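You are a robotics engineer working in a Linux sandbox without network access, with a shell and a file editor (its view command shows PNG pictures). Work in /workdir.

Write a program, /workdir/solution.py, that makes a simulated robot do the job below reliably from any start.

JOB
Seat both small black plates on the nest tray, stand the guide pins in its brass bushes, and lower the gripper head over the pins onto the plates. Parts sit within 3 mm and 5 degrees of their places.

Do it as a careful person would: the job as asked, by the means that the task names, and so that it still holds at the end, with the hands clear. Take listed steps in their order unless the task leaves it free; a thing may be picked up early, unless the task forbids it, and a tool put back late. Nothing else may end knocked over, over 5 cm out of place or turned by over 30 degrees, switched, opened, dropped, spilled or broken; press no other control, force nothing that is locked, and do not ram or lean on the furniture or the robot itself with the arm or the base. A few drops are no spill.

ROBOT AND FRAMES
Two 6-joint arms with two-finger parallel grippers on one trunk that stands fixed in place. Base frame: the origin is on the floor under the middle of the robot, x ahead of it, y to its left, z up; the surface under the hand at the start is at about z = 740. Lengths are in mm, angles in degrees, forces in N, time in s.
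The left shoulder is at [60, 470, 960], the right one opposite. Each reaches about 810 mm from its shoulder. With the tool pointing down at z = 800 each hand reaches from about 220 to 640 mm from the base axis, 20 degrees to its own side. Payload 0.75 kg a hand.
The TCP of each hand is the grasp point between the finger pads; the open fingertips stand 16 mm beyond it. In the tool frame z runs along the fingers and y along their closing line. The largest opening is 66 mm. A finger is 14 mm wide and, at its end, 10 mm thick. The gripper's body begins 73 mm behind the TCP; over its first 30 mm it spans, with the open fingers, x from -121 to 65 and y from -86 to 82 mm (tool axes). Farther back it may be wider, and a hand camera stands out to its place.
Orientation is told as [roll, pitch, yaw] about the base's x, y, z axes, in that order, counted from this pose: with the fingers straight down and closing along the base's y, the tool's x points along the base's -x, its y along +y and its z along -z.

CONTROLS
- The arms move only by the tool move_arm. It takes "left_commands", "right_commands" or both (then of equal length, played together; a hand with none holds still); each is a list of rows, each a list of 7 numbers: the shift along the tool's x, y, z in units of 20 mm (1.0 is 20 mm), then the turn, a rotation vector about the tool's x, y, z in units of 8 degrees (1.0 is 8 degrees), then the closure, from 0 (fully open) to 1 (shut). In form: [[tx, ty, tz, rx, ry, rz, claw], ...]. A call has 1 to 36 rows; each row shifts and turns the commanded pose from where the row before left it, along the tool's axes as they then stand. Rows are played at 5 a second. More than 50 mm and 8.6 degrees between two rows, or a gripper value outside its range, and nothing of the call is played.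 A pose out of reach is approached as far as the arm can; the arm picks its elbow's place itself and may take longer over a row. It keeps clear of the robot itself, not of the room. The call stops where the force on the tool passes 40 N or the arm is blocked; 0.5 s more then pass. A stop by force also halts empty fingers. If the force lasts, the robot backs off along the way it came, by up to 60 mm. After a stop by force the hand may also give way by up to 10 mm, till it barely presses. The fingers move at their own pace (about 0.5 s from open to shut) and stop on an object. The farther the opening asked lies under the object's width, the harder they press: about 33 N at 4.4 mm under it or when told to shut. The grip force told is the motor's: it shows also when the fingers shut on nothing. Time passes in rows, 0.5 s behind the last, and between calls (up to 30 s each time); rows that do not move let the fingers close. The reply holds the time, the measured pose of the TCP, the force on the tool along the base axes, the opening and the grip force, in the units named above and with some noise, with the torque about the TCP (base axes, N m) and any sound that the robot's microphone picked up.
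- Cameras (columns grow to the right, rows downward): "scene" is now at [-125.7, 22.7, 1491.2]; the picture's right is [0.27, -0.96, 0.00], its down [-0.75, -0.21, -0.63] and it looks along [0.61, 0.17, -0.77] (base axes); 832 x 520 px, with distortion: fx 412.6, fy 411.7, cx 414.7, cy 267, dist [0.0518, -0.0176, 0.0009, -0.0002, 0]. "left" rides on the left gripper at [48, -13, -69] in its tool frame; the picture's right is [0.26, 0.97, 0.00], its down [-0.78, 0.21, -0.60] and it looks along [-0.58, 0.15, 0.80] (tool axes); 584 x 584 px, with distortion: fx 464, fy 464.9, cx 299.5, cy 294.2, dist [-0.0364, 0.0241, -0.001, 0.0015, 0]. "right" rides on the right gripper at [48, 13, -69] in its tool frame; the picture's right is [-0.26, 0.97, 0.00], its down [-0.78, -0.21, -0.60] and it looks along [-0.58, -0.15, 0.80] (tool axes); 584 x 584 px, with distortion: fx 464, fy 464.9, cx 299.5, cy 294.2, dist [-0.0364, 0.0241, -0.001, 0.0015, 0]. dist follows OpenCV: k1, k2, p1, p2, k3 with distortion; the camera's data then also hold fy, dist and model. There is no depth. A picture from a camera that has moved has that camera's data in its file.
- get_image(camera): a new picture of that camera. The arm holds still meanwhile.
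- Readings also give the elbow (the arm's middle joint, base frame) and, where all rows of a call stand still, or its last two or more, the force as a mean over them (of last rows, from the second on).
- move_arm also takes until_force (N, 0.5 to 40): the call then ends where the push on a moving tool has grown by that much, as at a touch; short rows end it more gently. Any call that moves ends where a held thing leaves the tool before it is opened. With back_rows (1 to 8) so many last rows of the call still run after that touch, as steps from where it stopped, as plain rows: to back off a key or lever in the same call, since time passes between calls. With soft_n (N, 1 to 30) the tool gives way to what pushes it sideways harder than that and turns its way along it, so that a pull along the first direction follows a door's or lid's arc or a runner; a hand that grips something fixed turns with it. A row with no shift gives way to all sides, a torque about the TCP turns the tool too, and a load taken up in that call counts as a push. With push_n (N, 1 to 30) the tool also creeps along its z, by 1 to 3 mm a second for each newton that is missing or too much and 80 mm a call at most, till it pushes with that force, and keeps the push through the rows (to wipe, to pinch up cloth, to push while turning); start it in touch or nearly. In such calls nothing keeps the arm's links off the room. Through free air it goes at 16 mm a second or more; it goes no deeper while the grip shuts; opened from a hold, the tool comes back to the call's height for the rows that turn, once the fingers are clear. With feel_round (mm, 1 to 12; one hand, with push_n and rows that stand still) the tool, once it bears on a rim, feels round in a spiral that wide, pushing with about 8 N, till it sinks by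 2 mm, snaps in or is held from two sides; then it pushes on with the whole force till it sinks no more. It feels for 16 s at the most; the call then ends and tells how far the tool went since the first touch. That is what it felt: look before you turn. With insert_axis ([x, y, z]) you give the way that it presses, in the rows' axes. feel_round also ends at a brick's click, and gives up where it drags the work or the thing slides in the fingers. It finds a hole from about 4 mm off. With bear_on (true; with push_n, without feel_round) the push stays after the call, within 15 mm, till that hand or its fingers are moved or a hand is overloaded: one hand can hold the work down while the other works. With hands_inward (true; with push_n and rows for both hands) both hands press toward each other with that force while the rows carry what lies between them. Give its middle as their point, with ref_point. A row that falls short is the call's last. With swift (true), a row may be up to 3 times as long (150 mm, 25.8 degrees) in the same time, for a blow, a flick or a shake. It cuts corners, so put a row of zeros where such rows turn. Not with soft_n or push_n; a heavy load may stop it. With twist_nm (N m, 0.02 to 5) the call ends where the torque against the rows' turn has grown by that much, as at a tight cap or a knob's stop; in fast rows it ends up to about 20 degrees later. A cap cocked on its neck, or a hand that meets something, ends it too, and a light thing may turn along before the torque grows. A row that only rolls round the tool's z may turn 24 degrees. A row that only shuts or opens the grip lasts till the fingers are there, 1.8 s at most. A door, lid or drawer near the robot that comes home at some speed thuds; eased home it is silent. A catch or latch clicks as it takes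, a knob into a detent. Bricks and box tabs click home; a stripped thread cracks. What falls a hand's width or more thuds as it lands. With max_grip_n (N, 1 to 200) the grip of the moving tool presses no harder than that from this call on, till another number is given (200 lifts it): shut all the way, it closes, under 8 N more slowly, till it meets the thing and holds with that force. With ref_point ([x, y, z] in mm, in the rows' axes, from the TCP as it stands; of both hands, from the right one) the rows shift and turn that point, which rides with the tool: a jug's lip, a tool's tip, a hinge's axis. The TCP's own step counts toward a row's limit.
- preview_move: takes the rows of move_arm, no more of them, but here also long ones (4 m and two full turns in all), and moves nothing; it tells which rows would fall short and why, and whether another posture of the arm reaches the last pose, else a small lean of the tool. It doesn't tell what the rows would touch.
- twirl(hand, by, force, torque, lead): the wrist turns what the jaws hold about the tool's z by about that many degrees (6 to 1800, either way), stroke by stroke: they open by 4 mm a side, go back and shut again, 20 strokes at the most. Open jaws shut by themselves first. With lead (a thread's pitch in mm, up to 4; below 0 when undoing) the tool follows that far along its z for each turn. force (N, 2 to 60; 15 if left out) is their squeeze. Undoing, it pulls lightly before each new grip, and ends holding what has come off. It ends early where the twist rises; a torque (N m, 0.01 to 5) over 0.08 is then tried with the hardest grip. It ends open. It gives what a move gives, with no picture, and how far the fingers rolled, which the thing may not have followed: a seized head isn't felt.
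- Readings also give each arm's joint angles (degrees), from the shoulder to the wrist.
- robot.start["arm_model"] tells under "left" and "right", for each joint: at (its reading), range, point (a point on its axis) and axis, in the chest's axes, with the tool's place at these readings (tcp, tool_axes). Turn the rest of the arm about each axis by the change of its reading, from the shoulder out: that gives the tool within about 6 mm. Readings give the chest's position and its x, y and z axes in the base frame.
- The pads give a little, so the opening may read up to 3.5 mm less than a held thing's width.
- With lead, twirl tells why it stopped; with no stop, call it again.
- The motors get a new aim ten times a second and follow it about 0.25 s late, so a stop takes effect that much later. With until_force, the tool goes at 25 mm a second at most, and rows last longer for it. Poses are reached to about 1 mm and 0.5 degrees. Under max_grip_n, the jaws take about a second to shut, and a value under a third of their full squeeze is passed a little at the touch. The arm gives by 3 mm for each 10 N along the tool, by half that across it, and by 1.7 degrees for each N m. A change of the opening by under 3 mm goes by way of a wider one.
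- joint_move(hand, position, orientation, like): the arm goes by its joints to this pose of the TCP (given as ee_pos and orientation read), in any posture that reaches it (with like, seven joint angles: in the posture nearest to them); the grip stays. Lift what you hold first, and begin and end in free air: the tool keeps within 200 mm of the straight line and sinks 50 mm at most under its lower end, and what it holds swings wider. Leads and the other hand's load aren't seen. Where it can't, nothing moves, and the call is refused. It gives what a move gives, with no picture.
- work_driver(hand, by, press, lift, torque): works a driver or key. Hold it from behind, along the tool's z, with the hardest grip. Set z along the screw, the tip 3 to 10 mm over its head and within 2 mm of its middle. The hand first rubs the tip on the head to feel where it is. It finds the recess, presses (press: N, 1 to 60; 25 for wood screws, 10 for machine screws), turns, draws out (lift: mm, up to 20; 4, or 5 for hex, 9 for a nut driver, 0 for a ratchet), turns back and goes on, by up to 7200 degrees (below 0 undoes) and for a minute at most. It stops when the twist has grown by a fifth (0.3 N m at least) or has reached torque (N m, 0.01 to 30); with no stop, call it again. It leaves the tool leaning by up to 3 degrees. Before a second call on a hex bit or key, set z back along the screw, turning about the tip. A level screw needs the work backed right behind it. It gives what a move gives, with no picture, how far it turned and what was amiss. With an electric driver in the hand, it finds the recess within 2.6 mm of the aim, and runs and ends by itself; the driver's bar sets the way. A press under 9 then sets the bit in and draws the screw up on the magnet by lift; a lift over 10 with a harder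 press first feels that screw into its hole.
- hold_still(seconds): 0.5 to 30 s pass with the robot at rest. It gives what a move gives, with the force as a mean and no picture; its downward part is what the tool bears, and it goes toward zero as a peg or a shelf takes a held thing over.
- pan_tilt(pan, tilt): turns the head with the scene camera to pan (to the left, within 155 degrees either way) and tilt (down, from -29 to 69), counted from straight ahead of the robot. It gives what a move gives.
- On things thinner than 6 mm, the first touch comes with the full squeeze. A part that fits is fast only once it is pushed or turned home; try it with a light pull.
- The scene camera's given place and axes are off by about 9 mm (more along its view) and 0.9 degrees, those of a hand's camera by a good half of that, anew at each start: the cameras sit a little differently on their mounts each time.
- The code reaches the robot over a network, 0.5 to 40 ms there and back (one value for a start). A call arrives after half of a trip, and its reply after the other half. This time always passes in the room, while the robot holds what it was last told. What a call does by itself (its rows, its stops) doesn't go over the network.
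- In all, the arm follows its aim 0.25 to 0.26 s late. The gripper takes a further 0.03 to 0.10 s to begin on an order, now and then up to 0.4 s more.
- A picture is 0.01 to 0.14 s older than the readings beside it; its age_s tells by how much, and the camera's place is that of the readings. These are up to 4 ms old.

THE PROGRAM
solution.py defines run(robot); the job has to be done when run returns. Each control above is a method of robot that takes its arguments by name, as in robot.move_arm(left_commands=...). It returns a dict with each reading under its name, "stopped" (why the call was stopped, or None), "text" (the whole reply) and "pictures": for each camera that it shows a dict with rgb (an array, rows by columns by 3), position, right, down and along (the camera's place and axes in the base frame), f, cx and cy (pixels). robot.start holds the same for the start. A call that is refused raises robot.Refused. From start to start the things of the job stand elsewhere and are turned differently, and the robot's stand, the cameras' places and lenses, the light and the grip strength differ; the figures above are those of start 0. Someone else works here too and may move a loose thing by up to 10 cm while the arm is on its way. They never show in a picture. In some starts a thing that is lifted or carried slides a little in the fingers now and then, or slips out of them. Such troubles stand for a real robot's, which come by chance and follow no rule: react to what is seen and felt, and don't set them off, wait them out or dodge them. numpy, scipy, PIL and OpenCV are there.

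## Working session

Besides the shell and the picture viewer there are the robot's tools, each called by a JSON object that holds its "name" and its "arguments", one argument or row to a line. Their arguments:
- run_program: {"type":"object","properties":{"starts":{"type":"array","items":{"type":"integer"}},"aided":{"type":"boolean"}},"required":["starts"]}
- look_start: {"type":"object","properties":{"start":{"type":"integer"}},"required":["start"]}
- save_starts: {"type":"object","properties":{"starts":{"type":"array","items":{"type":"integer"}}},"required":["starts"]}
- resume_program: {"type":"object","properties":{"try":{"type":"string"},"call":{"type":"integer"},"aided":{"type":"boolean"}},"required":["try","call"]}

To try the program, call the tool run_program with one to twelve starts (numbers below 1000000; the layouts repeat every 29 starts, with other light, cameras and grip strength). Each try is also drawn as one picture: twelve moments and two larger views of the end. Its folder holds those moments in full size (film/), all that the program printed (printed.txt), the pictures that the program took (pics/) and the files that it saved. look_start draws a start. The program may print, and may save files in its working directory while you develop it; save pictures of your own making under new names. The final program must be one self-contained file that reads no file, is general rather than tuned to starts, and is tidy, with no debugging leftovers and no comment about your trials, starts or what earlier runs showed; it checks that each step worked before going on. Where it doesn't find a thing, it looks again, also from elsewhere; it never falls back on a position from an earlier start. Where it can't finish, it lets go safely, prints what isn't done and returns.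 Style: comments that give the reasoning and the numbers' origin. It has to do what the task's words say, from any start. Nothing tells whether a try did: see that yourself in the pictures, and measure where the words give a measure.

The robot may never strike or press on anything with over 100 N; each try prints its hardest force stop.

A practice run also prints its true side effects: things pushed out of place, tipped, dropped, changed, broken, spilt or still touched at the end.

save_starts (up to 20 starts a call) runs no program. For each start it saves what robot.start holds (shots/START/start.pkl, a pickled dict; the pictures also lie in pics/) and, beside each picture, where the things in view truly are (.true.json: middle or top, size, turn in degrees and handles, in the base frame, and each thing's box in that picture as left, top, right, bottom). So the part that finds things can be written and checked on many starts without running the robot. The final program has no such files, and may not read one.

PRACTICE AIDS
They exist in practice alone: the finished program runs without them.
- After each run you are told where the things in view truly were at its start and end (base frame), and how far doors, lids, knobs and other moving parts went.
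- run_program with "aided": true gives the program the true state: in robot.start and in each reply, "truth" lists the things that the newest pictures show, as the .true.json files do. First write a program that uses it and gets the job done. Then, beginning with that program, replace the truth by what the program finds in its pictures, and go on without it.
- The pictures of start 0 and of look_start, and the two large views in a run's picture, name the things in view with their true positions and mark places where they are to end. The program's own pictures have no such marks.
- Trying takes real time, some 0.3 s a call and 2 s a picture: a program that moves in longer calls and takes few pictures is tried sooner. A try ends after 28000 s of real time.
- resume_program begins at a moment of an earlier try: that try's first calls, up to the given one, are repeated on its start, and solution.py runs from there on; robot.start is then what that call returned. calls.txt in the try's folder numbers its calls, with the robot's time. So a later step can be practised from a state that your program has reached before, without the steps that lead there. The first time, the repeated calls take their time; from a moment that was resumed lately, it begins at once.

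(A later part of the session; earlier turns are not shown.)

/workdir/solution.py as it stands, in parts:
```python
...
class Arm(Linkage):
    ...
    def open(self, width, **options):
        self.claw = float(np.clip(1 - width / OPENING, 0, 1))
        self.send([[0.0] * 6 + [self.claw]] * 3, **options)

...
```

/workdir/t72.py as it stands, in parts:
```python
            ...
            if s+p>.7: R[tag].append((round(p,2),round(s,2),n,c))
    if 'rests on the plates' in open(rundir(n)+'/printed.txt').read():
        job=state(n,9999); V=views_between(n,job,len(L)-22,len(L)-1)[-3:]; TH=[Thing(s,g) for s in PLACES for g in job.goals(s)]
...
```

{"name": "run_program", "arguments": {
  "starts": [2019,2020,2021,2022,2023,2024]
}}

```text
start 2019: the program ran to its end; ended at 802 s after 346 calls; force stops 0; side effects: none; picture: runs/060_start2019/film.png
truly, at the start (base frame, mm): small black plate middle [446.0, -12.0, 759.0], turned 142.0 degrees; guide pin middle [293.0, -44.0, 792.0], turned -59.0 degrees; small black plate middle [425.0, -120.0, 744.0], turned -91.0 degrees; guide pin middle [336.0, -19.0, 792.0], turned -59.0 degrees; gripper head middle [664.0, 124.0, 785.0], turned 86.0 degrees; nest tray middle [315.0, 140.0, 757.0], turned -90.0 degrees; pin block middle [315.0, -31.0, 752.0], turned -59.0 degrees; case middle [320.0, -205.0, 748.0], turned -87.0 degrees; case middle [419.0, -202.0, 748.0], turned -85.0 degrees; ribbed rest middle [463.0, 24.0, 748.0], turned -91.0 degrees; brown mailer left inner wall middle [353.0, -339.0, 741.0], turned to -0.0 degrees (shut 90.0, open 0.0); parking stand middle [555.0, 145.0, 761.0], turned -90.0 degrees; blue plug middle [324.0, 351.0, 746.0], turned -90.0 degrees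; brown mailer left wall top middle [353.0, -370.0, 741.0], turned to -0.0 degrees (shut 90.0, open 0.0); red plug middle [392.0, 351.0, 746.0], turned -90.0 degrees; yellow plug middle [256.0, 351.0, 746.0], turned -90.0 degrees
truly, at the end (base frame, mm): small black plate middle [315.0, 108.0, 772.0], turned 90.0 degrees; guide pin middle [314.0, 223.0, 801.0], turned 15.0 degrees; small black plate middle [315.0, 172.0, 772.0], turned 90.0 degrees; guide pin middle [314.0, 55.0, 801.0], turned -102.0 degrees; gripper head middle [313.0, 139.0, 821.0], turned -90.0 degrees; brown mailer middle [353.0, -515.0, 741.0], turned -90.0 degrees; brown mailer front wall middle [279.0, -515.0, 741.0], turned to 0.0 degrees (shut 90.0, open 0.0); blue plug middle [358.0, 441.0, 746.0], turned -90.0 degrees; yellow plug middle [290.0, 441.0, 746.0], turned -90.0 degrees; brown mailer back wall middle [428.0, -515.0, 741.0], turned to -0.0 degrees (shut 90.0, open 0.0); brown mailer right front ear middle [280.0, -615.0, 741.0], turned to -0.0 degrees (shut 90.0, open 0.0); brown mailer right outer wall middle [353.0, -628.0, 741.0], turned to -0.0 degrees (shut 90.0, open 0.0); brown mailer left front ear middle [280.0, -415.0, 741.0], turned to -0.0 degrees (shut 90.0, open 0.0); red plug middle [426.0, 441.0, 746.0], turned -90.0 degrees; brown mailer left outer wall middle [353.0, -402.0, 741.0], turned to -0.0 degrees (shut 90.0, open 0.0); brown mailer right back ear middle [426.0, -615.0, 741.0], turned to 0.0 degrees (shut 90.0, open 0.0)
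truly, parts that move: brown mailer left inner wall turns from 90 (shut) to 0 (open) degrees: -0 at the start, -0 to -0 on the way, -0 at the end; brown mailer left wall top turns from 90 (shut) to 0 (open) degrees: -0 at the start, -0 to -0 on the way, -0 at the end; brown mailer front wall turns from 90 (shut) to 0 (open) degrees: 0 at the start, 0 to 0 on the way, 0 at the end; brown mailer back wall turns from 90 (shut) to 0 (open) degrees: -0 at the start, -0 to -0 on the way, -0 at the end; brown mailer right front ear turns from 90 (shut) to 0 (open) degrees: -0 at the start, -0 to -0 on the way, -0 at the end; brown mailer right outer wall turns from 90 (shut) to 0 (open) degrees: -0 at the start, -0 to -0 on the way, -0 at the end; brown mailer left front ear turns from 90 (shut) to 0 (open) degrees: -0 at the start, -0 to -0 on the way, -0 at the end; brown mailer left outer wall turns from 90 (shut) to 0 (open) degrees: -0 at the start, -0 to -0 on the way, -0 at the end
The plates are seated, the pins stand in the bushes, and the head rests on the plates.

start 2020: the program ran to its end; ended at 644 s after 262 calls; force stops 0; side effects: none; picture: runs/060_start2020/film.png
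truly, at the start (base frame, mm): small black plate middle [502.0, 93.0, 744.0], turned -43.0 degrees; guide pin middle [323.0, -102.0, 792.0], turned -83.0 degrees; small black plate middle [493.0, -210.0, 752.0], turned 50.0 degrees; guide pin middle [373.0, -96.0, 792.0], turned -83.0 degrees; gripper head middle [620.0, -69.0, 785.0], turned -111.0 degrees; nest tray middle [365.0, 90.0, 757.0], turned -90.0 degrees; pin block middle [348.0, -99.0, 752.0], turned -83.0 degrees; case middle [370.0, -255.0, 748.0], turned -87.0 degrees; yellow plug middle [306.0, 301.0, 746.0], turned -90.0 degrees; blue plug middle [374.0, 301.0, 746.0], turned -90.0 degrees; red plug middle [442.0, 301.0, 746.0], turned -90.0 degrees; ribbed rest middle [505.0, -35.0, 748.0], turned -90.0 degrees; case middle [476.0, -288.0, 748.0], turned -97.0 degrees; parking stand middle [605.0, 95.0, 761.0], turned -90.0 degrees; brown mailer left inner wall middle [403.0, -389.0, 741.0], turned to -0.0 degrees (shut 90.0, open 0.0); yellow plug middle [340.0, 391.0, 746.0], turned -90.0 degrees
truly, at the end (base frame, mm): small black plate middle [365.0, 122.0, 772.0], turned -90.0 degrees; guide pin middle [365.0, 6.0, 801.0], turned 102.0 degrees; small black plate middle [365.0, 58.0, 772.0], turned 90.0 degrees; guide pin middle [365.0, 174.0, 801.0], turned 15.0 degrees; gripper head middle [365.0, 91.0, 821.0], turned -90.0 degrees; brown mailer front wall middle [329.0, -565.0, 741.0], turned to 0.0 degrees (shut 90.0, open 0.0); brown mailer left front ear middle [330.0, -465.0, 741.0], turned to -0.0 degrees (shut 90.0, open 0.0); brown mailer middle [403.0, -565.0, 741.0], turned -90.0 degrees; brown mailer left outer wall middle [403.0, -452.0, 741.0], turned to -0.0 degrees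 (shut 90.0, open 0.0); yellow plug middle [340.0, 391.0, 746.0], turned -90.0 degrees; brown mailer left wall top middle [403.0, -420.0, 741.0], turned to -0.0 degrees (shut 90.0, open 0.0); blue plug middle [408.0, 391.0, 746.0], turned -90.0 degrees; brown mailer right front ear middle [330.0, -665.0, 741.0], turned to -0.0 degrees (shut 90.0, open 0.0); brown mailer left inner wall middle [403.0, -389.0, 741.0], turned to -0.0 degrees (shut 90.0, open 0.0); brown mailer back wall middle [478.0, -565.0, 741.0], turned to -0.0 degrees (shut 90.0, open 0.0); brown mailer left back ear middle [476.0, -465.0, 741.0], turned to 0.0 degrees (shut 90.0, open 0.0)
truly, parts that move: brown mailer left inner wall turns from 90 (shut) to 0 (open) degrees: -0 at the start, -0 to -0 on the way, -0 at the end; brown mailer front wall turns from 90 (shut) to 0 (open) degrees: 0 at the start, 0 to 0 on the way, 0 at the end; brown mailer left front ear turns from 90 (shut) to 0 (open) degrees: -0 at the start, -0 to -0 on the way, -0 at the end; brown mailer left outer wall turns from 90 (shut) to 0 (open) degrees: -0 at the start, -0 to -0 on the way, -0 at the end; brown mailer left wall top turns from 90 (shut) to 0 (open) degrees: -0 at the start, -0 to -0 on the way, -0 at the end; brown mailer right front ear turns from 90 (shut) to 0 (open) degrees: -0 at the start, -0 to -0 on the way, -0 at the end; brown mailer back wall turns from 90 (shut) to 0 (open) degrees: -0 at the start, -0 to -0 on the way, -0 at the end; brown mailer left back ear turns from 90 (shut) to 0 (open) degrees: 0 at the start, 0 to 0 on the way, 0 at the end
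The plates are seated, the pins stand in the bushes, and the head rests on the plates.

start 2021: the program ran to its end; ended at 988 s after 456 calls; force stops 0; side effects: none; picture: runs/060_start2021/film.png
truly, at the start (base frame, mm): small black plate middle [508.0, -135.0, 753.0], turned 146.0 degrees; guide pin middle [301.0, -68.0, 792.0], turned -114.0 degrees; small black plate middle [444.0, 149.0, 752.0], turned 112.0 degrees; guide pin middle [347.0, -89.0, 792.0], turned -114.0 degrees; gripper head middle [624.0, 74.0, 789.0], turned 26.0 degrees; pin block middle [324.0, -78.0, 752.0], turned -114.0 degrees; case middle [320.0, -205.0, 748.0], turned -87.0 degrees; nest tray middle [315.0, 140.0, 757.0], turned -90.0 degrees; ribbed rest middle [438.0, 45.0, 748.0], turned -96.0 degrees; case middle [499.0, -221.0, 748.0], turned -80.0 degrees; blue plug middle [324.0, 352.0, 746.0], turned -90.0 degrees; yellow plug middle [256.0, 352.0, 746.0], turned -90.0 degrees; red plug middle [392.0, 352.0, 746.0], turned -90.0 degrees; brown mailer left inner wall middle [353.0, -339.0, 741.0], turned to -0.0 degrees (shut 90.0, open 0.0); parking stand middle [569.0, 105.0, 761.0], turned -104.0 degrees; brown mailer left wall top middle [353.0, -370.0, 741.0], turned to -0.0 degrees (shut 90.0, open 0.0)
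truly, at the end (base frame, mm): small black plate middle [315.0, 109.0, 772.0], turned 90.0 degrees; guide pin middle [315.0, 225.0, 801.0], turned -81.0 degrees; small black plate middle [315.0, 173.0, 772.0], turned -90.0 degrees; guide pin middle [315.0, 57.0, 801.0], turned -74.0 degrees; gripper head middle [316.0, 142.0, 821.0], turned -90.0 degrees; brown mailer middle [353.0, -515.0, 741.0], turned -90.0 degrees; brown mailer front wall middle [279.0, -515.0, 741.0], turned to 0.0 degrees (shut 90.0, open 0.0); blue plug middle [358.0, 442.0, 746.0], turned -90.0 degrees; yellow plug middle [290.0, 442.0, 746.0], turned -90.0 degrees; brown mailer back wall middle [428.0, -515.0, 741.0], turned to -0.0 degrees (shut 90.0, open 0.0); brown mailer right front ear middle [280.0, -614.0, 741.0], turned to -0.0 degrees (shut 90.0, open 0.0); brown mailer right outer wall middle [353.0, -627.0, 741.0], turned to -0.0 degrees (shut 90.0, open 0.0); red plug middle [426.0, 442.0, 746.0], turned -90.0 degrees; brown mailer left front ear middle [280.0, -415.0, 741.0], turned to -0.0 degrees (shut 90.0, open 0.0); brown mailer left outer wall middle [353.0, -402.0, 741.0], turned to -0.0 degrees (shut 90.0, open 0.0); brown mailer right back ear middle [426.0, -614.0, 741.0], turned to 0.0 degrees (shut 90.0, open 0.0)
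truly, parts that move: brown mailer left inner wall turns from 90 (shut) to 0 (open) degrees: -0 at the start, -0 to -0 on the way, -0 at the end; brown mailer left wall top turns from 90 (shut) to 0 (open) degrees: -0 at the start, -0 to -0 on the way, -0 at the end; brown mailer front wall turns from 90 (shut) to 0 (open) degrees: 0 at the start, 0 to 0 on the way, 0 at the end; brown mailer back wall turns from 90 (shut) to 0 (open) degrees: -0 at the start, -0 to -0 on the way, -0 at the end; brown mailer right front ear turns from 90 (shut) to 0 (open) degrees: -0 at the start, -0 to -0 on the way, -0 at the end; brown mailer right outer wall turns from 90 (shut) to 0 (open) degrees: -0 at the start, -0 to -0 on the way, -0 at the end; brown mailer left front ear turns from 90 (shut) to 0 (open) degrees: -0 at the start, -0 to -0 on the way, -0 at the end; brown mailer left outer wall turns from 90 (shut) to 0 (open) degrees: -0 at the start, -0 to -0 on the way, -0 at the end
Trouble: the plate doesn't sit in its place.
Trouble: the plate doesn't sit in its place.
The plates are seated, the pins stand in the bushes, and the head rests on the plates.

start 2022: the program ran to its end; ended at 643 s after 286 calls; force stops 0; side effects: none; picture: runs/060_start2022/film.png
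truly, at the start (base frame, mm): small black plate middle [455.0, 91.0, 744.0], turned -118.0 degrees; guide pin middle [305.0, -65.0, 792.0], turned -89.0 degrees; small black plate middle [412.0, -218.0, 752.0], turned -173.0 degrees; guide pin middle [355.0, -64.0, 792.0], turned -89.0 degrees; gripper head middle [625.0, -81.0, 785.0], turned -175.0 degrees; case middle [320.0, -255.0, 748.0], turned -87.0 degrees; nest tray middle [315.0, 90.0, 757.0], turned -90.0 degrees; case middle [458.0, -299.0, 748.0], turned -88.0 degrees; pin block middle [330.0, -64.0, 752.0], turned -89.0 degrees; brown mailer left inner wall middle [353.0, -389.0, 741.0], turned to -0.0 degrees (shut 90.0, open 0.0); ribbed rest middle [455.0, -35.0, 748.0], turned -90.0 degrees; brown mailer left wall top middle [353.0, -420.0, 741.0], turned to -0.0 degrees (shut 90.0, open 0.0); parking stand middle [555.0, 95.0, 761.0], turned -90.0 degrees; brown mailer left outer wall middle [353.0, -452.0, 741.0], turned to -0.0 degrees (shut 90.0, open 0.0); blue plug middle [324.0, 302.0, 746.0], turned -90.0 degrees; red plug middle [392.0, 302.0, 746.0], turned -90.0 degrees
truly, at the end (base frame, mm): small black plate middle [315.0, 122.0, 772.0], turned -90.0 degrees; guide pin middle [315.0, 174.0, 801.0], turned -89.0 degrees; small black plate middle [315.0, 58.0, 772.0], turned 90.0 degrees; guide pin middle [315.0, 6.0, 801.0], turned -91.0 degrees; gripper head middle [315.0, 90.0, 821.0], turned -90.0 degrees; brown mailer middle [353.0, -565.0, 741.0], turned -90.0 degrees; brown mailer front wall middle [279.0, -565.0, 741.0], turned to 0.0 degrees (shut 90.0, open 0.0); brown mailer left outer wall middle [353.0, -452.0, 741.0], turned to -0.0 degrees (shut 90.0, open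 0.0); brown mailer left front ear middle [280.0, -465.0, 741.0], turned to -0.0 degrees (shut 90.0, open 0.0); brown mailer left wall top middle [353.0, -420.0, 741.0], turned to -0.0 degrees (shut 90.0, open 0.0); brown mailer back wall middle [428.0, -565.0, 741.0], turned to -0.0 degrees (shut 90.0, open 0.0); brown mailer left back ear middle [426.0, -465.0, 741.0], turned to 0.0 degrees (shut 90.0, open 0.0); blue plug middle [358.0, 392.0, 746.0], turned -90.0 degrees; yellow plug middle [290.0, 392.0, 746.0], turned -90.0 degrees; brown mailer left inner wall middle [353.0, -389.0, 741.0], turned to -0.0 degrees (shut 90.0, open 0.0); brown mailer right front ear middle [280.0, -664.0, 741.0], turned to -0.0 degrees (shut 90.0, open 0.0)
truly, parts that move: brown mailer left inner wall turns from 90 (shut) to 0 (open) degrees: -0 at the start, -0 to -0 on the way, -0 at the end; brown mailer left wall top turns from 90 (shut) to 0 (open) degrees: -0 at the start, -0 to -0 on the way, -0 at the end; brown mailer left outer wall turns from 90 (shut) to 0 (open) degrees: -0 at the start, -0 to -0 on the way, -0 at the end; brown mailer front wall turns from 90 (shut) to 0 (open) degrees: 0 at the start, 0 to 0 on the way, 0 at the end; brown mailer left front ear turns from 90 (shut) to 0 (open) degrees: -0 at the start, -0 to -0 on the way, -0 at the end; brown mailer back wall turns from 90 (shut) to 0 (open) degrees: -0 at the start, -0 to -0 on the way, -0 at the end; brown mailer left back ear turns from 90 (shut) to 0 (open) degrees: 0 at the start, 0 to 0 on the way, 0 at the end; brown mailer right front ear turns from 90 (shut) to 0 (open) degrees: -0 at the start, -0 to -0 on the way, -0 at the end
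The plates are seated, the pins stand in the bushes, and the head rests on the plates.

start 2023: the program ran to its end; ended at 823 s after 346 calls; force stops 0; side effects: none; picture: runs/060_start2023/film.png
truly, at the start (base frame, mm): small black plate middle [544.0, 118.0, 760.0], turned 102.0 degrees; guide pin middle [402.0, -20.0, 792.0], turned -99.0 degrees; small black plate middle [473.0, -105.0, 744.0], turned 81.0 degrees; guide pin middle [452.0, -27.0, 792.0], turned -99.0 degrees; gripper head middle [676.0, 156.0, 793.0], turned -117.0 degrees; nest tray middle [415.0, 140.0, 757.0], turned -90.0 degrees; pin block middle [427.0, -23.0, 752.0], turned -99.0 degrees; case middle [420.0, -205.0, 748.0], turned -87.0 degrees; yellow plug middle [356.0, 352.0, 746.0], turned -90.0 degrees; blue plug middle [424.0, 352.0, 746.0], turned -90.0 degrees; ribbed rest middle [553.0, 126.0, 748.0], turned -92.0 degrees; red plug middle [492.0, 352.0, 746.0], turned -90.0 degrees; case middle [540.0, -205.0, 748.0], turned -92.0 degrees; yellow plug middle [390.0, 442.0, 746.0], turned -90.0 degrees; blue plug middle [458.0, 442.0, 746.0], turned -90.0 degrees; brown mailer left inner wall middle [453.0, -338.0, 741.0], turned to -0.0 degrees (shut 90.0, open 0.0)
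truly, at the end (base frame, mm): small black plate middle [415.0, 172.0, 772.0], turned -90.0 degrees; guide pin middle [415.0, 224.0, 801.0], turned -77.0 degrees; small black plate middle [415.0, 108.0, 772.0], turned -90.0 degrees; guide pin middle [414.0, 56.0, 801.0], turned -151.0 degrees; gripper head middle [415.0, 139.0, 821.0], turned -91.0 degrees; brown mailer front wall middle [379.0, -515.0, 741.0], turned to 0.0 degrees (shut 90.0, open 0.0); yellow plug middle [390.0, 442.0, 746.0], turned -90.0 degrees; brown mailer right front ear middle [380.0, -614.0, 741.0], turned to -0.0 degrees (shut 90.0, open 0.0); brown mailer left front ear middle [380.0, -415.0, 741.0], turned to -0.0 degrees (shut 90.0, open 0.0); brown mailer middle [453.0, -515.0, 741.0], turned -90.0 degrees; blue plug middle [458.0, 442.0, 746.0], turned -90.0 degrees; yellow plug middle [356.0, 352.0, 746.0], turned -90.0 degrees; brown mailer right outer wall middle [453.0, -627.0, 741.0], turned to -0.0 degrees (shut 90.0, open 0.0); brown mailer left outer wall middle [453.0, -402.0, 741.0], turned to -0.0 degrees (shut 90.0, open 0.0); blue plug middle [424.0, 352.0, 746.0], turned -90.0 degrees; brown mailer right wall top middle [453.0, -660.0, 741.0], turned to -0.0 degrees (shut 90.0, open 0.0)
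truly, parts that move: brown mailer left inner wall turns from 90 (shut) to 0 (open) degrees: -0 at the start, -0 to -0 on the way, -0 at the end; brown mailer front wall turns from 90 (shut) to 0 (open) degrees: 0 at the start, 0 to 0 on the way, 0 at the end; brown mailer right front ear turns from 90 (shut) to 0 (open) degrees: -0 at the start, -0 to -0 on the way, -0 at the end; brown mailer left front ear turns from 90 (shut) to 0 (open) degrees: -0 at the start, -0 to -0 on the way, -0 at the end; brown mailer right outer wall turns from 90 (shut) to 0 (open) degrees: -0 at the start, -0 to -0 on the way, -0 at the end; brown mailer left outer wall turns from 90 (shut) to 0 (open) degrees: -0 at the start, -0 to -0 on the way, -0 at the end; brown mailer right wall top turns from 90 (shut) to 0 (open) degrees: -0 at the start, -0 to -0 on the way, -0 at the end; brown mailer left wall top turns from 90 (shut) to 0 (open) degrees: -0 at the start, -0 to -0 on the way, -0 at the end
The plates are seated, the pins stand in the bushes, and the head rests on the plates.

start 2024: the program ran to its end; ended at 592 s after 245 calls; force stops 0; side effects: none; picture: runs/060_start2024/film.png
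truly, at the start (base frame, mm): small black plate middle [584.0, 103.0, 744.0], turned -159.0 degrees; guide pin middle [315.0, 71.0, 792.0], turned -98.0 degrees; small black plate middle [310.0, -35.0, 752.0], turned -58.0 degrees; guide pin middle [365.0, 64.0, 792.0], turned -98.0 degrees; gripper head middle [520.0, -10.0, 785.0], turned -175.0 degrees; case middle [317.0, -108.0, 748.0], turned -98.0 degrees; case middle [440.0, -105.0, 748.0], turned -92.0 degrees; pin block middle [340.0, 68.0, 752.0], turned -98.0 degrees; nest tray middle [315.0, 240.0, 757.0], turned -90.0 degrees; brown mailer left inner wall middle [353.0, -239.0, 741.0], turned to -0.0 degrees (shut 90.0, open 0.0); brown mailer left wall top middle [353.0, -270.0, 741.0], turned to -0.0 degrees (shut 90.0, open 0.0); ribbed rest middle [455.0, 115.0, 748.0], turned -90.0 degrees; brown mailer left outer wall middle [353.0, -302.0, 741.0], turned to -0.0 degrees (shut 90.0, open 0.0); parking stand middle [555.0, 245.0, 761.0], turned -90.0 degrees; blue plug middle [324.0, 452.0, 746.0], turned -90.0 degrees; red plug middle [392.0, 452.0, 746.0], turned -90.0 degrees
truly, at the end (base frame, mm): small black plate middle [315.0, 272.0, 772.0], turned 90.0 degrees; guide pin middle [315.0, 324.0, 801.0], turned -90.0 degrees; small black plate middle [315.0, 208.0, 772.0], turned 90.0 degrees; guide pin middle [315.0, 156.0, 801.0], turned -91.0 degrees; gripper head middle [315.0, 239.0, 821.0], turned 90.0 degrees; blue plug middle [358.0, 542.0, 746.0], turned -90.0 degrees; yellow plug middle [290.0, 542.0, 746.0], turned -90.0 degrees; brown mailer right outer wall middle [353.0, -527.0, 741.0], turned to -0.0 degrees (shut 90.0, open 0.0); blue plug middle [324.0, 452.0,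 746.0], turned -90.0 degrees; brown mailer right front ear middle [280.0, -514.0, 741.0], turned to -0.0 degrees (shut 90.0, open 0.0); brown mailer right wall top middle [353.0, -560.0, 741.0], turned to -0.0 degrees (shut 90.0, open 0.0); red plug middle [392.0, 452.0, 746.0], turned -90.0 degrees; brown mailer right inner wall middle [353.0, -591.0, 741.0], turned to -0.0 degrees (shut 90.0, open 0.0); yellow plug middle [256.0, 452.0, 746.0], turned -90.0 degrees; red plug middle [426.0, 542.0, 746.0], turned -90.0 degrees; brown mailer right back ear middle [426.0, -514.0, 741.0], turned to 0.0 degrees (shut 90.0, open 0.0)
truly, parts that move: brown mailer left inner wall turns from 90 (shut) to 0 (open) degrees: -0 at the start, -0 to -0 on the way, -0 at the end; brown mailer left wall top turns from 90 (shut) to 0 (open) degrees: -0 at the start, -0 to -0 on the way, -0 at the end; brown mailer left outer wall turns from 90 (shut) to 0 (open) degrees: -0 at the start, -0 to -0 on the way, -0 at the end; brown mailer right outer wall turns from 90 (shut) to 0 (open) degrees: -0 at the start, -0 to -0 on the way, -0 at the end; brown mailer right wall top turns from 90 (shut) to 0 (open) degrees: -0 at the start, -0 to -0 on the way, -0 at the end; brown mailer right front ear turns from 90 (shut) to 0 (open) degrees: -0 at the start, -0 to -0 on the way, -0 at the end; brown mailer right inner wall turns from 90 (shut) to 0 (open) degrees: -0 at the start, -0 to -0 on the way, -0 at the end; brown mailer right back ear turns from 90 (shut) to 0 (open) degrees: 0 at the start, 0 to 0 on the way, 0 at the end
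The plates are seated, the pins stand in the bushes, and the head rests on the plates.
```

{"name": "run_program", "arguments": {
  "starts": [2025,2026,2027,2028,2029]
}}

```text
start 2025: the program ran to its end; ended at 777 s after 333 calls; force stops 0; side effects: none; picture: runs/061_start2025/film.png
truly, at the start (base frame, mm): small black plate middle [525.0, 5.0, 760.0], turned 23.0 degrees; guide pin middle [291.0, -9.0, 792.0], turned -114.0 degrees; small black plate middle [302.0, -123.0, 753.0], turned -169.0 degrees; guide pin middle [337.0, -30.0, 792.0], turned -114.0 degrees; gripper head middle [562.0, 157.0, 760.0], turned -122.0 degrees; pin block middle [314.0, -19.0, 752.0], turned -114.0 degrees; nest tray middle [315.0, 140.0, 757.0], turned -90.0 degrees; parking stand middle [460.0, 216.0, 761.0], turned -99.0 degrees; case middle [325.0, -201.0, 748.0], turned -82.0 degrees; blue plug middle [324.0, 351.0, 746.0], turned -90.0 degrees; red plug middle [392.0, 351.0, 746.0], turned -90.0 degrees; case middle [440.0, -205.0, 748.0], turned -92.0 degrees; yellow plug middle [256.0, 351.0, 746.0], turned -90.0 degrees; ribbed rest middle [499.0, -13.0, 748.0], turned -73.0 degrees; blue plug middle [358.0, 441.0, 746.0], turned -90.0 degrees; yellow plug middle [290.0, 441.0, 746.0], turned -90.0 degrees
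truly, at the end (base frame, mm): small black plate middle [315.0, 108.0, 772.0], turned -90.0 degrees; guide pin middle [315.0, 56.0, 801.0], turned -91.0 degrees; small black plate middle [315.0, 172.0, 772.0], turned 90.0 degrees; guide pin middle [315.0, 224.0, 801.0], turned 89.0 degrees; gripper head middle [316.0, 140.0, 821.0], turned 90.0 degrees; brown mailer middle [353.0, -515.0, 741.0], turned -90.0 degrees; brown mailer front wall middle [279.0, -515.0, 741.0], turned to 0.0 degrees (shut 90.0, open 0.0); blue plug middle [358.0, 441.0, 746.0], turned -90.0 degrees; yellow plug middle [290.0, 441.0, 746.0], turned -90.0 degrees; brown mailer back wall middle [428.0, -515.0, 741.0], turned to -0.0 degrees (shut 90.0, open 0.0); brown mailer right front ear middle [280.0, -615.0, 741.0], turned to -0.0 degrees (shut 90.0, open 0.0); brown mailer right outer wall middle [353.0, -628.0, 741.0], turned to -0.0 degrees (shut 90.0, open 0.0); red plug middle [426.0, 441.0, 746.0], turned -90.0 degrees; brown mailer left front ear middle [280.0, -415.0, 741.0], turned to -0.0 degrees (shut 90.0, open 0.0); brown mailer left outer wall middle [353.0, -402.0, 741.0], turned to -0.0 degrees (shut 90.0, open 0.0); brown mailer right back ear middle [426.0, -615.0, 741.0], turned to 0.0 degrees (shut 90.0, open 0.0)
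truly, parts that move: brown mailer front wall turns from 90 (shut) to 0 (open) degrees: 0 at the start, 0 to 0 on the way, 0 at the end; brown mailer back wall turns from 90 (shut) to 0 (open) degrees: -0 at the start, -0 to -0 on the way, -0 at the end; brown mailer right front ear turns from 90 (shut) to 0 (open) degrees: -0 at the start, -0 to -0 on the way, -0 at the end; brown mailer right outer wall turns from 90 (shut) to 0 (open) degrees: -0 at the start, -0 to -0 on the way, -0 at the end; brown mailer left front ear turns from 90 (shut) to 0 (open) degrees: -0 at the start, -0 to -0 on the way, -0 at the end; brown mailer left outer wall turns from 90 (shut) to 0 (open) degrees: -0 at the start, -0 to -0 on the way, -0 at the end; brown mailer right back ear turns from 90 (shut) to 0 (open) degrees: 0 at the start, 0 to 0 on the way, 0 at the end; brown mailer left back ear turns from 90 (shut) to 0 (open) degrees: 0 at the start, 0 to 0 on the way, 0 at the end
The plates are seated, the pins stand in the bushes, and the head rests on the plates.

start 2026: the program ran to its end; ended at 710 s after 303 calls; force stops 0; side effects: none; picture: runs/061_start2026/film.png
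truly, at the start (base frame, mm): small black plate middle [452.0, 58.0, 760.0], turned -89.0 degrees; guide pin middle [317.0, -12.0, 792.0], turned -88.0 degrees; small black plate middle [545.0, -56.0, 744.0], turned 16.0 degrees; guide pin middle [367.0, -10.0, 792.0], turned -88.0 degrees; gripper head middle [396.0, -110.0, 785.0], turned 5.0 degrees; case middle [440.0, -205.0, 748.0], turned -92.0 degrees; case middle [320.0, -205.0, 748.0], turned -87.0 degrees; nest tray middle [315.0, 140.0, 757.0], turned -90.0 degrees; pin block middle [342.0, -11.0, 752.0], turned -88.0 degrees; ribbed rest middle [452.0, 18.0, 748.0], turned -89.0 degrees; brown mailer left inner wall middle [353.0, -339.0, 741.0], turned to -0.0 degrees (shut 90.0, open 0.0); brown mailer left wall top middle [353.0, -370.0, 741.0], turned to -0.0 degrees (shut 90.0, open 0.0); blue plug middle [324.0, 351.0, 746.0], turned -90.0 degrees; red plug middle [392.0, 351.0, 746.0], turned -90.0 degrees; yellow plug middle [256.0, 351.0, 746.0], turned -90.0 degrees; parking stand middle [555.0, 145.0, 761.0], turned -90.0 degrees
truly, at the end (base frame, mm): small black plate middle [315.0, 108.0, 772.0], turned -90.0 degrees; guide pin middle [315.0, 57.0, 801.0], turned 91.0 degrees; small black plate middle [315.0, 172.0, 772.0], turned -90.0 degrees; guide pin middle [315.0, 225.0, 801.0], turned 90.0 degrees; gripper head middle [314.0, 141.0, 821.0], turned 90.0 degrees; brown mailer middle [353.0, -515.0, 741.0], turned -90.0 degrees; blue plug middle [358.0, 441.0, 746.0], turned -90.0 degrees; brown mailer front wall middle [279.0, -515.0, 741.0], turned to 0.0 degrees (shut 90.0, open 0.0); yellow plug middle [290.0, 441.0, 746.0], turned -90.0 degrees; brown mailer back wall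 middle [428.0, -515.0, 741.0], turned to -0.0 degrees (shut 90.0, open 0.0); red plug middle [426.0, 441.0, 746.0], turned -90.0 degrees; brown mailer right outer wall middle [353.0, -628.0, 741.0], turned to -0.0 degrees (shut 90.0, open 0.0); brown mailer right front ear middle [280.0, -615.0, 741.0], turned to -0.0 degrees (shut 90.0, open 0.0); brown mailer left front ear middle [280.0, -415.0, 741.0], turned to -0.0 degrees (shut 90.0, open 0.0); brown mailer left outer wall middle [353.0, -402.0, 741.0], turned to -0.0 degrees (shut 90.0, open 0.0); brown mailer right back ear middle [426.0, -615.0, 741.0], turned to 0.0 degrees (shut 90.0, open 0.0)
truly, parts that move: brown mailer left inner wall turns from 90 (shut) to 0 (open) degrees: -0 at the start, -0 to -0 on the way, -0 at the end; brown mailer left wall top turns from 90 (shut) to 0 (open) degrees: -0 at the start, -0 to -0 on the way, -0 at the end; brown mailer front wall turns from 90 (shut) to 0 (open) degrees: 0 at the start, 0 to 0 on the way, 0 at the end; brown mailer back wall turns from 90 (shut) to 0 (open) degrees: -0 at the start, -0 to -0 on the way, -0 at the end; brown mailer right front ear turns from 90 (shut) to 0 (open) degrees: -0 at the start, -0 to -0 on the way, -0 at the end; brown mailer right outer wall turns from 90 (shut) to 0 (open) degrees: -0 at the start, -0 to -0 on the way, -0 at the end; brown mailer left front ear turns from 90 (shut) to 0 (open) degrees: -0 at the start, -0 to -0 on the way, -0 at the end; brown mailer left outer wall turns from 90 (shut) to 0 (open) degrees: -0 at the start, -0 to -0 on the way, -0 at the end
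Trouble: the plate doesn't sit in its place.
The plates are seated, the pins stand in the bushes, and the head rests on the plates.

start 2027: the program ran to its end; ended at 630 s after 299 calls; force stops 0; side effects: none; picture: runs/061_start2027/film.png
truly, at the start (base frame, mm): small black plate middle [584.0, -98.0, 744.0], turned -99.0 degrees; guide pin middle [288.0, -124.0, 792.0], turned -92.0 degrees; small black plate middle [423.0, -212.0, 744.0], turned -72.0 degrees; guide pin middle [338.0, -126.0, 792.0], turned -92.0 degrees; gripper head middle [440.0, 68.0, 760.0], turned 126.0 degrees; case middle [440.0, -305.0, 748.0], turned -92.0 degrees; case middle [320.0, -305.0, 748.0], turned -87.0 degrees; brown mailer left inner wall middle [353.0, -439.0, 741.0], turned to -0.0 degrees (shut 90.0, open 0.0); brown mailer left wall top middle [353.0, -470.0, 741.0], turned to -0.0 degrees (shut 90.0, open 0.0); brown mailer left back ear middle [426.0, -515.0, 741.0], turned to 0.0 degrees (shut 90.0, open 0.0); brown mailer left lid wing middle [500.0, -522.0, 741.0], turned to 0.0 degrees (shut 90.0, open 0.0); brown mailer left outer wall middle [353.0, -502.0, 741.0], turned to -0.0 degrees (shut 90.0, open 0.0); nest tray middle [315.0, 40.0, 757.0], turned -90.0 degrees; pin block middle [313.0, -125.0, 752.0], turned -92.0 degrees; ribbed rest middle [455.0, -85.0, 748.0], turned -90.0 degrees; brown mailer left front ear middle [280.0, -515.0, 741.0], turned to -0.0 degrees (shut 90.0, open 0.0)
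truly, at the end (base frame, mm): small black plate middle [315.0, 8.0, 772.0], turned -90.0 degrees; guide pin middle [315.0, -43.0, 801.0], turned -90.0 degrees; small black plate middle [315.0, 72.0, 772.0], turned 90.0 degrees; guide pin middle [315.0, 125.0, 801.0], turned -152.0 degrees; gripper head middle [314.0, 41.0, 821.0], turned -90.0 degrees; brown mailer left outer wall middle [353.0, -502.0, 741.0], turned to -0.0 degrees (shut 90.0, open 0.0); brown mailer left wall top middle [353.0, -470.0, 741.0], turned to -0.0 degrees (shut 90.0, open 0.0); brown mailer left front ear middle [280.0, -515.0, 741.0], turned to -0.0 degrees (shut 90.0, open 0.0); brown mailer left inner wall middle [353.0, -439.0, 741.0], turned to -0.0 degrees (shut 90.0, open 0.0); brown mailer left back ear middle [426.0, -515.0, 741.0], turned to 0.0 degrees (shut 90.0, open 0.0); brown mailer middle [353.0, -615.0, 741.0], turned -90.0 degrees; brown mailer front wall middle [279.0, -615.0, 741.0], turned to 0.0 degrees (shut 90.0, open 0.0); brown mailer back wall middle [428.0, -615.0, 741.0], turned to -0.0 degrees (shut 90.0, open 0.0); brown mailer left lid wing middle [500.0, -522.0, 741.0], turned to 0.0 degrees (shut 90.0, open 0.0); blue plug middle [358.0, 342.0, 746.0], turned -90.0 degrees; yellow plug middle [290.0, 342.0, 746.0], turned -90.0 degrees
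truly, parts that move: brown mailer left inner wall turns from 90 (shut) to 0 (open) degrees: -0 at the start, -0 to -0 on the way, -0 at the end; brown mailer left wall top turns from 90 (shut) to 0 (open) degrees: -0 at the start, -0 to -0 on the way, -0 at the end; brown mailer left back ear turns from 90 (shut) to 0 (open) degrees: 0 at the start, 0 to 0 on the way, 0 at the end; brown mailer left lid wing turns from 90 (shut) to 0 (open) degrees: 0 at the start, 0 to 0 on the way, 0 at the end; brown mailer left outer wall turns from 90 (shut) to 0 (open) degrees: -0 at the start, -0 to -0 on the way, -0 at the end; brown mailer left front ear turns from 90 (shut) to 0 (open) degrees: -0 at the start, -0 to -0 on the way, -0 at the end; brown mailer front wall turns from 90 (shut) to 0 (open) degrees: 0 at the start, 0 to 0 on the way, 0 at the end; brown mailer back wall turns from 90 (shut) to 0 (open) degrees: -0 at the start, -0 to -0 on the way, -0 at the end
The plates are seated, the pins stand in the bushes, and the head rests on the plates.

start 2028: the program ran to its end; ended at 1045 s after 386 calls; force stops 0; side effects: none; picture: runs/061_start2028/film.png
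truly, at the start (base frame, mm): small black plate middle [442.0, 119.0, 744.0], turned -165.0 degrees; guide pin middle [302.0, -76.0, 792.0], turned -85.0 degrees; small black plate middle [379.0, -172.0, 744.0], turned -180.0 degrees; guide pin middle [351.0, -71.0, 792.0], turned -85.0 degrees; gripper head middle [632.0, 143.0, 785.0], turned -143.0 degrees; pin block middle [326.0, -73.0, 752.0], turned -85.0 degrees; case middle [320.0, -255.0, 748.0], turned -87.0 degrees; case middle [440.0, -255.0, 748.0], turned -92.0 degrees; ribbed rest middle [455.0, -35.0, 748.0], turned -90.0 degrees; nest tray middle [315.0, 90.0, 757.0], turned -90.0 degrees; red plug middle [392.0, 301.0, 746.0], turned -90.0 degrees; blue plug middle [324.0, 301.0, 746.0], turned -90.0 degrees; yellow plug middle [256.0, 301.0, 746.0], turned -90.0 degrees; brown mailer left inner wall middle [353.0, -389.0, 741.0], turned to -0.0 degrees (shut 90.0, open 0.0); parking stand middle [555.0, 95.0, 761.0], turned -90.0 degrees; blue plug middle [358.0, 391.0, 746.0], turned -90.0 degrees
truly, at the end (base frame, mm): small black plate middle [315.0, 122.0, 772.0], turned -90.0 degrees; guide pin middle [315.0, 174.0, 801.0], turned -1.0 degrees; small black plate middle [315.0, 58.0, 772.0], turned 90.0 degrees; guide pin middle [316.0, 6.0, 801.0], turned -91.0 degrees; gripper head middle [315.0, 90.0, 821.0], turned -89.0 degrees; brown mailer middle [353.0, -565.0, 741.0], turned -90.0 degrees; brown mailer front wall middle [279.0, -565.0, 741.0], turned to 0.0 degrees (shut 90.0, open 0.0); brown mailer left front ear middle [280.0, -465.0, 741.0], turned to -0.0 degrees (shut 90.0, open 0.0); brown mailer left outer wall middle [353.0, -452.0, 741.0], turned to -0.0 degrees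 (shut 90.0, open 0.0); brown mailer left wall top middle [353.0, -420.0, 741.0], turned to -0.0 degrees (shut 90.0, open 0.0); brown mailer back wall middle [428.0, -565.0, 741.0], turned to -0.0 degrees (shut 90.0, open 0.0); brown mailer left back ear middle [426.0, -465.0, 741.0], turned to 0.0 degrees (shut 90.0, open 0.0); yellow plug middle [290.0, 391.0, 746.0], turned -90.0 degrees; blue plug middle [358.0, 391.0, 746.0], turned -90.0 degrees; brown mailer left inner wall middle [353.0, -389.0, 741.0], turned to -0.0 degrees (shut 90.0, open 0.0); brown mailer right front ear middle [280.0, -665.0, 741.0], turned to -0.0 degrees (shut 90.0, open 0.0)
truly, parts that move: brown mailer left inner wall turns from 90 (shut) to 0 (open) degrees: -0 at the start, -0 to -0 on the way, -0 at the end; brown mailer front wall turns from 90 (shut) to 0 (open) degrees: 0 at the start, 0 to 0 on the way, 0 at the end; brown mailer left outer wall turns from 90 (shut) to 0 (open) degrees: -0 at the start, -0 to -0 on the way, -0 at the end; brown mailer left front ear turns from 90 (shut) to 0 (open) degrees: -0 at the start, -0 to -0 on the way, -0 at the end; brown mailer left wall top turns from 90 (shut) to 0 (open) degrees: -0 at the start, -0 to -0 on the way, -0 at the end; brown mailer back wall turns from 90 (shut) to 0 (open) degrees: -0 at the start, -0 to -0 on the way, -0 at the end; brown mailer left back ear turns from 90 (shut) to 0 (open) degrees: 0 at the start, 0 to 0 on the way, 0 at the end; brown mailer right front ear turns from 90 (shut) to 0 (open) degrees: -0 at the start, -0 to -0 on the way, -0 at the end
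Trouble: the head isn't where it was put.
The plates are seated, the pins stand in the bushes, and the head rests on the plates.

start 2029: the program ran to its end; ended at 806 s after 336 calls; force stops 0; side effects: none; picture: runs/061_start2029/film.png
truly, at the start (base frame, mm): small black plate middle [485.0, 78.0, 746.0], turned 161.0 degrees; guide pin middle [320.0, -143.0, 792.0], turned -53.0 degrees; small black plate middle [540.0, -42.0, 756.0], turned -23.0 degrees; guide pin middle [360.0, -113.0, 792.0], turned -53.0 degrees; gripper head middle [708.0, 197.0, 760.0], turned -33.0 degrees; nest tray middle [365.0, 90.0, 757.0], turned -90.0 degrees; pin block middle [340.0, -128.0, 752.0], turned -53.0 degrees; case middle [370.0, -255.0, 748.0], turned -87.0 degrees; case middle [490.0, -255.0, 748.0], turned -92.0 degrees; yellow plug middle [306.0, 302.0, 746.0], turned -90.0 degrees; blue plug middle [374.0, 302.0, 746.0], turned -90.0 degrees; ribbed rest middle [497.0, -41.0, 748.0], turned -86.0 degrees; red plug middle [442.0, 302.0, 746.0], turned -90.0 degrees; brown mailer left inner wall middle [403.0, -389.0, 741.0], turned to -0.0 degrees (shut 90.0, open 0.0); brown mailer left wall top middle [403.0, -420.0, 741.0], turned to -0.0 degrees (shut 90.0, open 0.0); yellow plug middle [340.0, 392.0, 746.0], turned -90.0 degrees
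truly, at the end (base frame, mm): small black plate middle [365.0, 122.0, 772.0], turned 90.0 degrees; guide pin middle [364.0, 6.0, 801.0], turned -38.0 degrees; small black plate middle [365.0, 58.0, 772.0], turned -90.0 degrees; guide pin middle [365.0, 174.0, 801.0], turned 23.0 degrees; gripper head middle [364.0, 90.0, 821.0], turned -90.0 degrees; brown mailer front wall middle [329.0, -565.0, 741.0], turned to 0.0 degrees (shut 90.0, open 0.0); brown mailer left front ear middle [330.0, -465.0, 741.0], turned to -0.0 degrees (shut 90.0, open 0.0); brown mailer middle [403.0, -565.0, 741.0], turned -90.0 degrees; brown mailer left outer wall middle [403.0, -452.0, 741.0], turned to -0.0 degrees (shut 90.0, open 0.0); brown mailer left wall top middle [403.0, -420.0, 741.0], turned to -0.0 degrees (shut 90.0, open 0.0); yellow plug middle [340.0, 392.0, 746.0], turned -90.0 degrees; brown mailer right front ear middle [330.0, -664.0, 741.0], turned to -0.0 degrees (shut 90.0, open 0.0); blue plug middle [408.0, 392.0, 746.0], turned -90.0 degrees; brown mailer left inner wall middle [403.0, -389.0, 741.0], turned to -0.0 degrees (shut 90.0, open 0.0); brown mailer back wall middle [478.0, -565.0, 741.0], turned to -0.0 degrees (shut 90.0, open 0.0); brown mailer left back ear middle [476.0, -465.0, 741.0], turned to 0.0 degrees (shut 90.0, open 0.0)
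truly, parts that move: brown mailer left inner wall turns from 90 (shut) to 0 (open) degrees: -0 at the start, -0 to -0 on the way, -0 at the end; brown mailer left wall top turns from 90 (shut) to 0 (open) degrees: -0 at the start, -0 to -0 on the way, -0 at the end; brown mailer front wall turns from 90 (shut) to 0 (open) degrees: 0 at the start, 0 to 0 on the way, 0 at the end; brown mailer left front ear turns from 90 (shut) to 0 (open) degrees: -0 at the start, -0 to -0 on the way, -0 at the end; brown mailer left outer wall turns from 90 (shut) to 0 (open) degrees: -0 at the start, -0 to -0 on the way, -0 at the end; brown mailer right front ear turns from 90 (shut) to 0 (open) degrees: -0 at the start, -0 to -0 on the way, -0 at the end; brown mailer back wall turns from 90 (shut) to 0 (open) degrees: -0 at the start, -0 to -0 on the way, -0 at the end; brown mailer left back ear turns from 90 (shut) to 0 (open) degrees: 0 at the start, 0 to 0 on the way, 0 at the end
The plates are seated, the pins stand in the bushes, and the head rests on the plates.
```

```bash
cd /workdir && ls runs/059_start2018/pics | wc -l && ls runs/059_start2018/pics | head -60 | tr '\n' ' ' && sed -n 1,140p runs/059_start2018/calls.txt | tr '\n' ';' | cut -c1-3500
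```

```text
132
000_left.json 000_left.png 000_right.json 000_right.png 000_scene.json 000_scene.png 005_scene.json 005_scene.png 009_left.json 009_left.png 013_left.json 013_left.png 017_left.json 017_left.png 021_left.json 021_left.png 025_left.json 025_left.png 029_left.json 029_left.png 033_left.json 033_left.png 037_left.json 037_left.png 042_left.json 042_left.png 047_left.json 047_left.png 052_left.json 052_left.png 058_right.json 058_right.png 062_right.json 062_right.png 066_right.json 066_right.png 069_right.json 069_right.png 073_right.json 073_right.png 076_right.json 076_right.png 080_right.json 080_right.png 085_right.json 085_right.png 089_right.json 089_right.png 092_right.json 092_right.png 098_right.json 098_right.png 106_right.json 106_right.png 111_right.json 111_right.png 116_right.json 116_right.png 129_right.json 129_right.png 1 3.0 s move_arm;2 6.4 s move_arm;3 7.5 s pan_tilt;4 7.5 s get_image;5 17.9 s move_arm;6 19.0 s hold_still;7 19.0 s get_image;8 25.6 s move_arm;9 26.6 s hold_still;10 26.7 s get_image;11 31.1 s move_arm;12 32.1 s hold_still;13 32.2 s get_image;14 36.6 s move_arm;15 37.6 s hold_still;16 37.6 s get_image;17 42.4 s move_arm;18 43.4 s hold_still;19 43.4 s get_image;20 49.0 s move_arm;21 50.1 s hold_still;22 50.1 s get_image;23 57.4 s move_arm;24 58.4 s hold_still;25 58.4 s get_image;26 65.5 s move_arm;27 66.5 s hold_still;28 66.5 s get_image;29 75.2 s move_arm;30 77.9 s move_arm;31 79.0 s hold_still;32 79.0 s get_image;33 87.7 s move_arm;34 90.9 s move_arm;35 91.9 s hold_still;36 92.0 s get_image;37 100.6 s move_arm;38 103.2 s move_arm;39 104.2 s hold_still;40 104.2 s get_image;41 109.0 s move_arm;42 114.4 s move_arm;43 115.4 s hold_still;44 115.4 s get_image;45 123.3 s move_arm;46 124.4 s hold_still;47 124.4 s get_image;48 129.2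 s move_arm;49 130.3 s hold_still;50 130.3 s get_image;51 135.2 s move_arm;52 136.3 s hold_still;53 136.3 s get_image;54 143.8 s move_arm;55 144.8 s hold_still;56 144.8 s get_image;57 148.8 s move_arm;58 149.9 s hold_still;59 149.9 s get_image;60 156.5 s move_arm;61 157.5 s hold_still;62 157.6 s get_image;63 166.4 s move_arm;64 169.5 s move_arm;65 170.6 s hold_still;66 170.6 s get_image;67 178.1 s move_arm;68 179.2 s hold_still;69 179.2 s get_image;70 182.5 s move_arm;71 183.5 s hold_still;72 183.6 s get_image;73 214.9 s move_arm;74 220.6 s move_arm;75 222.6 s move_arm;76 223.6 s hold_still;77 223.7 s get_image;78 225.1 s move_arm;79 226.0 s move_arm;80 227.0 s move_arm;81 228.5 s move_arm;82 229.5 s move_arm;83 230.5 s hold_still;84 230.5 s get_image;85 232.3 s move_arm;86 234.3 s move_arm;87 235.2 s move_arm;88 236.2 s hold_still;89 236.3 s get_image;90 241.0 s move_arm;91 242.4 s move_arm;92 243.4 s hold_still;93 243.4 s get_image;94 244.9 s move_arm;95 245.9 s move_arm;96 246.8 s move_arm;97 247.8 s move_arm;98 248.7 s move_arm;99 249.7 s move_arm;100 251.0 s move_arm;101 252.0 s move_arm;102 253.3 s move_arm;103 255.1 s move_arm;104 256.1 s hold_still;105 256.1 s get_image;106 269.1 s move_arm;107 271.6 s move_arm;108 276.0 s move_arm;109 280.8 s move_arm;110 282.6 s move_arm;111 283.6 s hold_still;112 283.6 s get_image;113 285.2 s move_arm;114 286.2 s move_arm;115 287.1 s move_arm;116 288.7 s move_arm;117 289.7 s move_arm;118 290.7 s hold_still;119 290.8 s get_image;120 292.3 s move_arm;121 294.3 s move_arm;122 295.3 s hold_still;123 295.3 s get_image;124 299.3 s move_arm;125 300.6 s move_arm;126 301.7 s hold_still;127 301.7 s get_image;128 303.2 s move_arm;129 304.7 s move_arm;130 306.1 s move_arm;131 307.1 s move_arm;132 308.0 s move_arm;133 309.0 s move_arm;134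 309.9 s move_arm;135 312.4 s move_arm;136 313.7 s move_arm;137 315.4 s move_arm;138 316.5 s hold_still;139 316.5 s get_image;140 322.6 s move_arm;
```

```bash
cd /workdir && md5sum solution.py runs/061_start2029/solution.py runs/057_start2001/solution.py && echo --- && grep -H Trouble runs/05[789]_start20*/printed.txt runs/06[01]_start20*/printed.txt | sed 's/runs\///; s/\/printed.txt//' | cut -c1-140 && echo --- && grep -nE "open\(|truth|pickle|imwrite|np\.save|np\.load|DEV|start [0-9]" solution.py | head; grep -nE "^(import|from) " solution.py; python -m pyflakes solution.py 2>&1 | head; python -c "import ast;ast.parse(open('solution.py').read());print('ok')"
```

```text
22e7c0cefb7aaec89293ff960bc10deb  solution.py
22e7c0cefb7aaec89293ff960bc10deb  runs/061_start2029/solution.py
22e7c0cefb7aaec89293ff960bc10deb  runs/057_start2001/solution.py
---
057_start2003:Trouble: the plate is no longer where it was.
057_start2006:Trouble: the plate slipped out of the fingers.
058_start2010:Trouble: the left arm was stopped on its way: stopped in row 17 (left hand): the held thing left the tool; the commanded pose 
058_start2010:Trouble: the head isn't where it was put.
058_start2010:Trouble: the right arm was stopped on its way: stopped in row 8 (right hand): the held thing left the tool; the commanded pose
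058_start2012:Trouble: the plate doesn't sit in its place.
058_start2012:Trouble: the head is no longer where it was.
059_start2013:Trouble: the plate slipped out of the fingers.
059_start2015:Trouble: the left arm was stopped on its way: stopped in row 9 (left hand): the held thing left the tool; the commanded pose i
059_start2015:Trouble: the plate is no longer where it was.
059_start2015:Trouble: the plate doesn't sit in its place.
059_start2018:Trouble: the fingers didn't get hold of the plate.
060_start2021:Trouble: the plate doesn't sit in its place.
060_start2021:Trouble: the plate doesn't sit in its place.
061_start2026:Trouble: the plate doesn't sit in its place.
061_start2028:Trouble: the head isn't where it was put.
---
1043:    def open(self, width, **options):
1907:        arm.open(stance.opening)
1927:                arm.open(0)
1933:            arm.open(stance.opening)
1951:        arm.open(OPENING)
2054:        arm.open(28)
2061:        arm.open(0)
2096:        arm.open(stance.opening)
2128:        arm.open(min(arm.width + 16, OPENING))
2145:            arm.open(OPENING)
11:import collections
12:import contextlib
13:import copy
14:import functools
15:import heapq
16:import itertools
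17:import math
19:import cv2
20:import numpy as np
21:from scipy.optimize import least_squares
22:from scipy.spatial import ConvexHull
23:from scipy.spatial.transform import Rotation
python3.13: No module named pyflakes
ok
```

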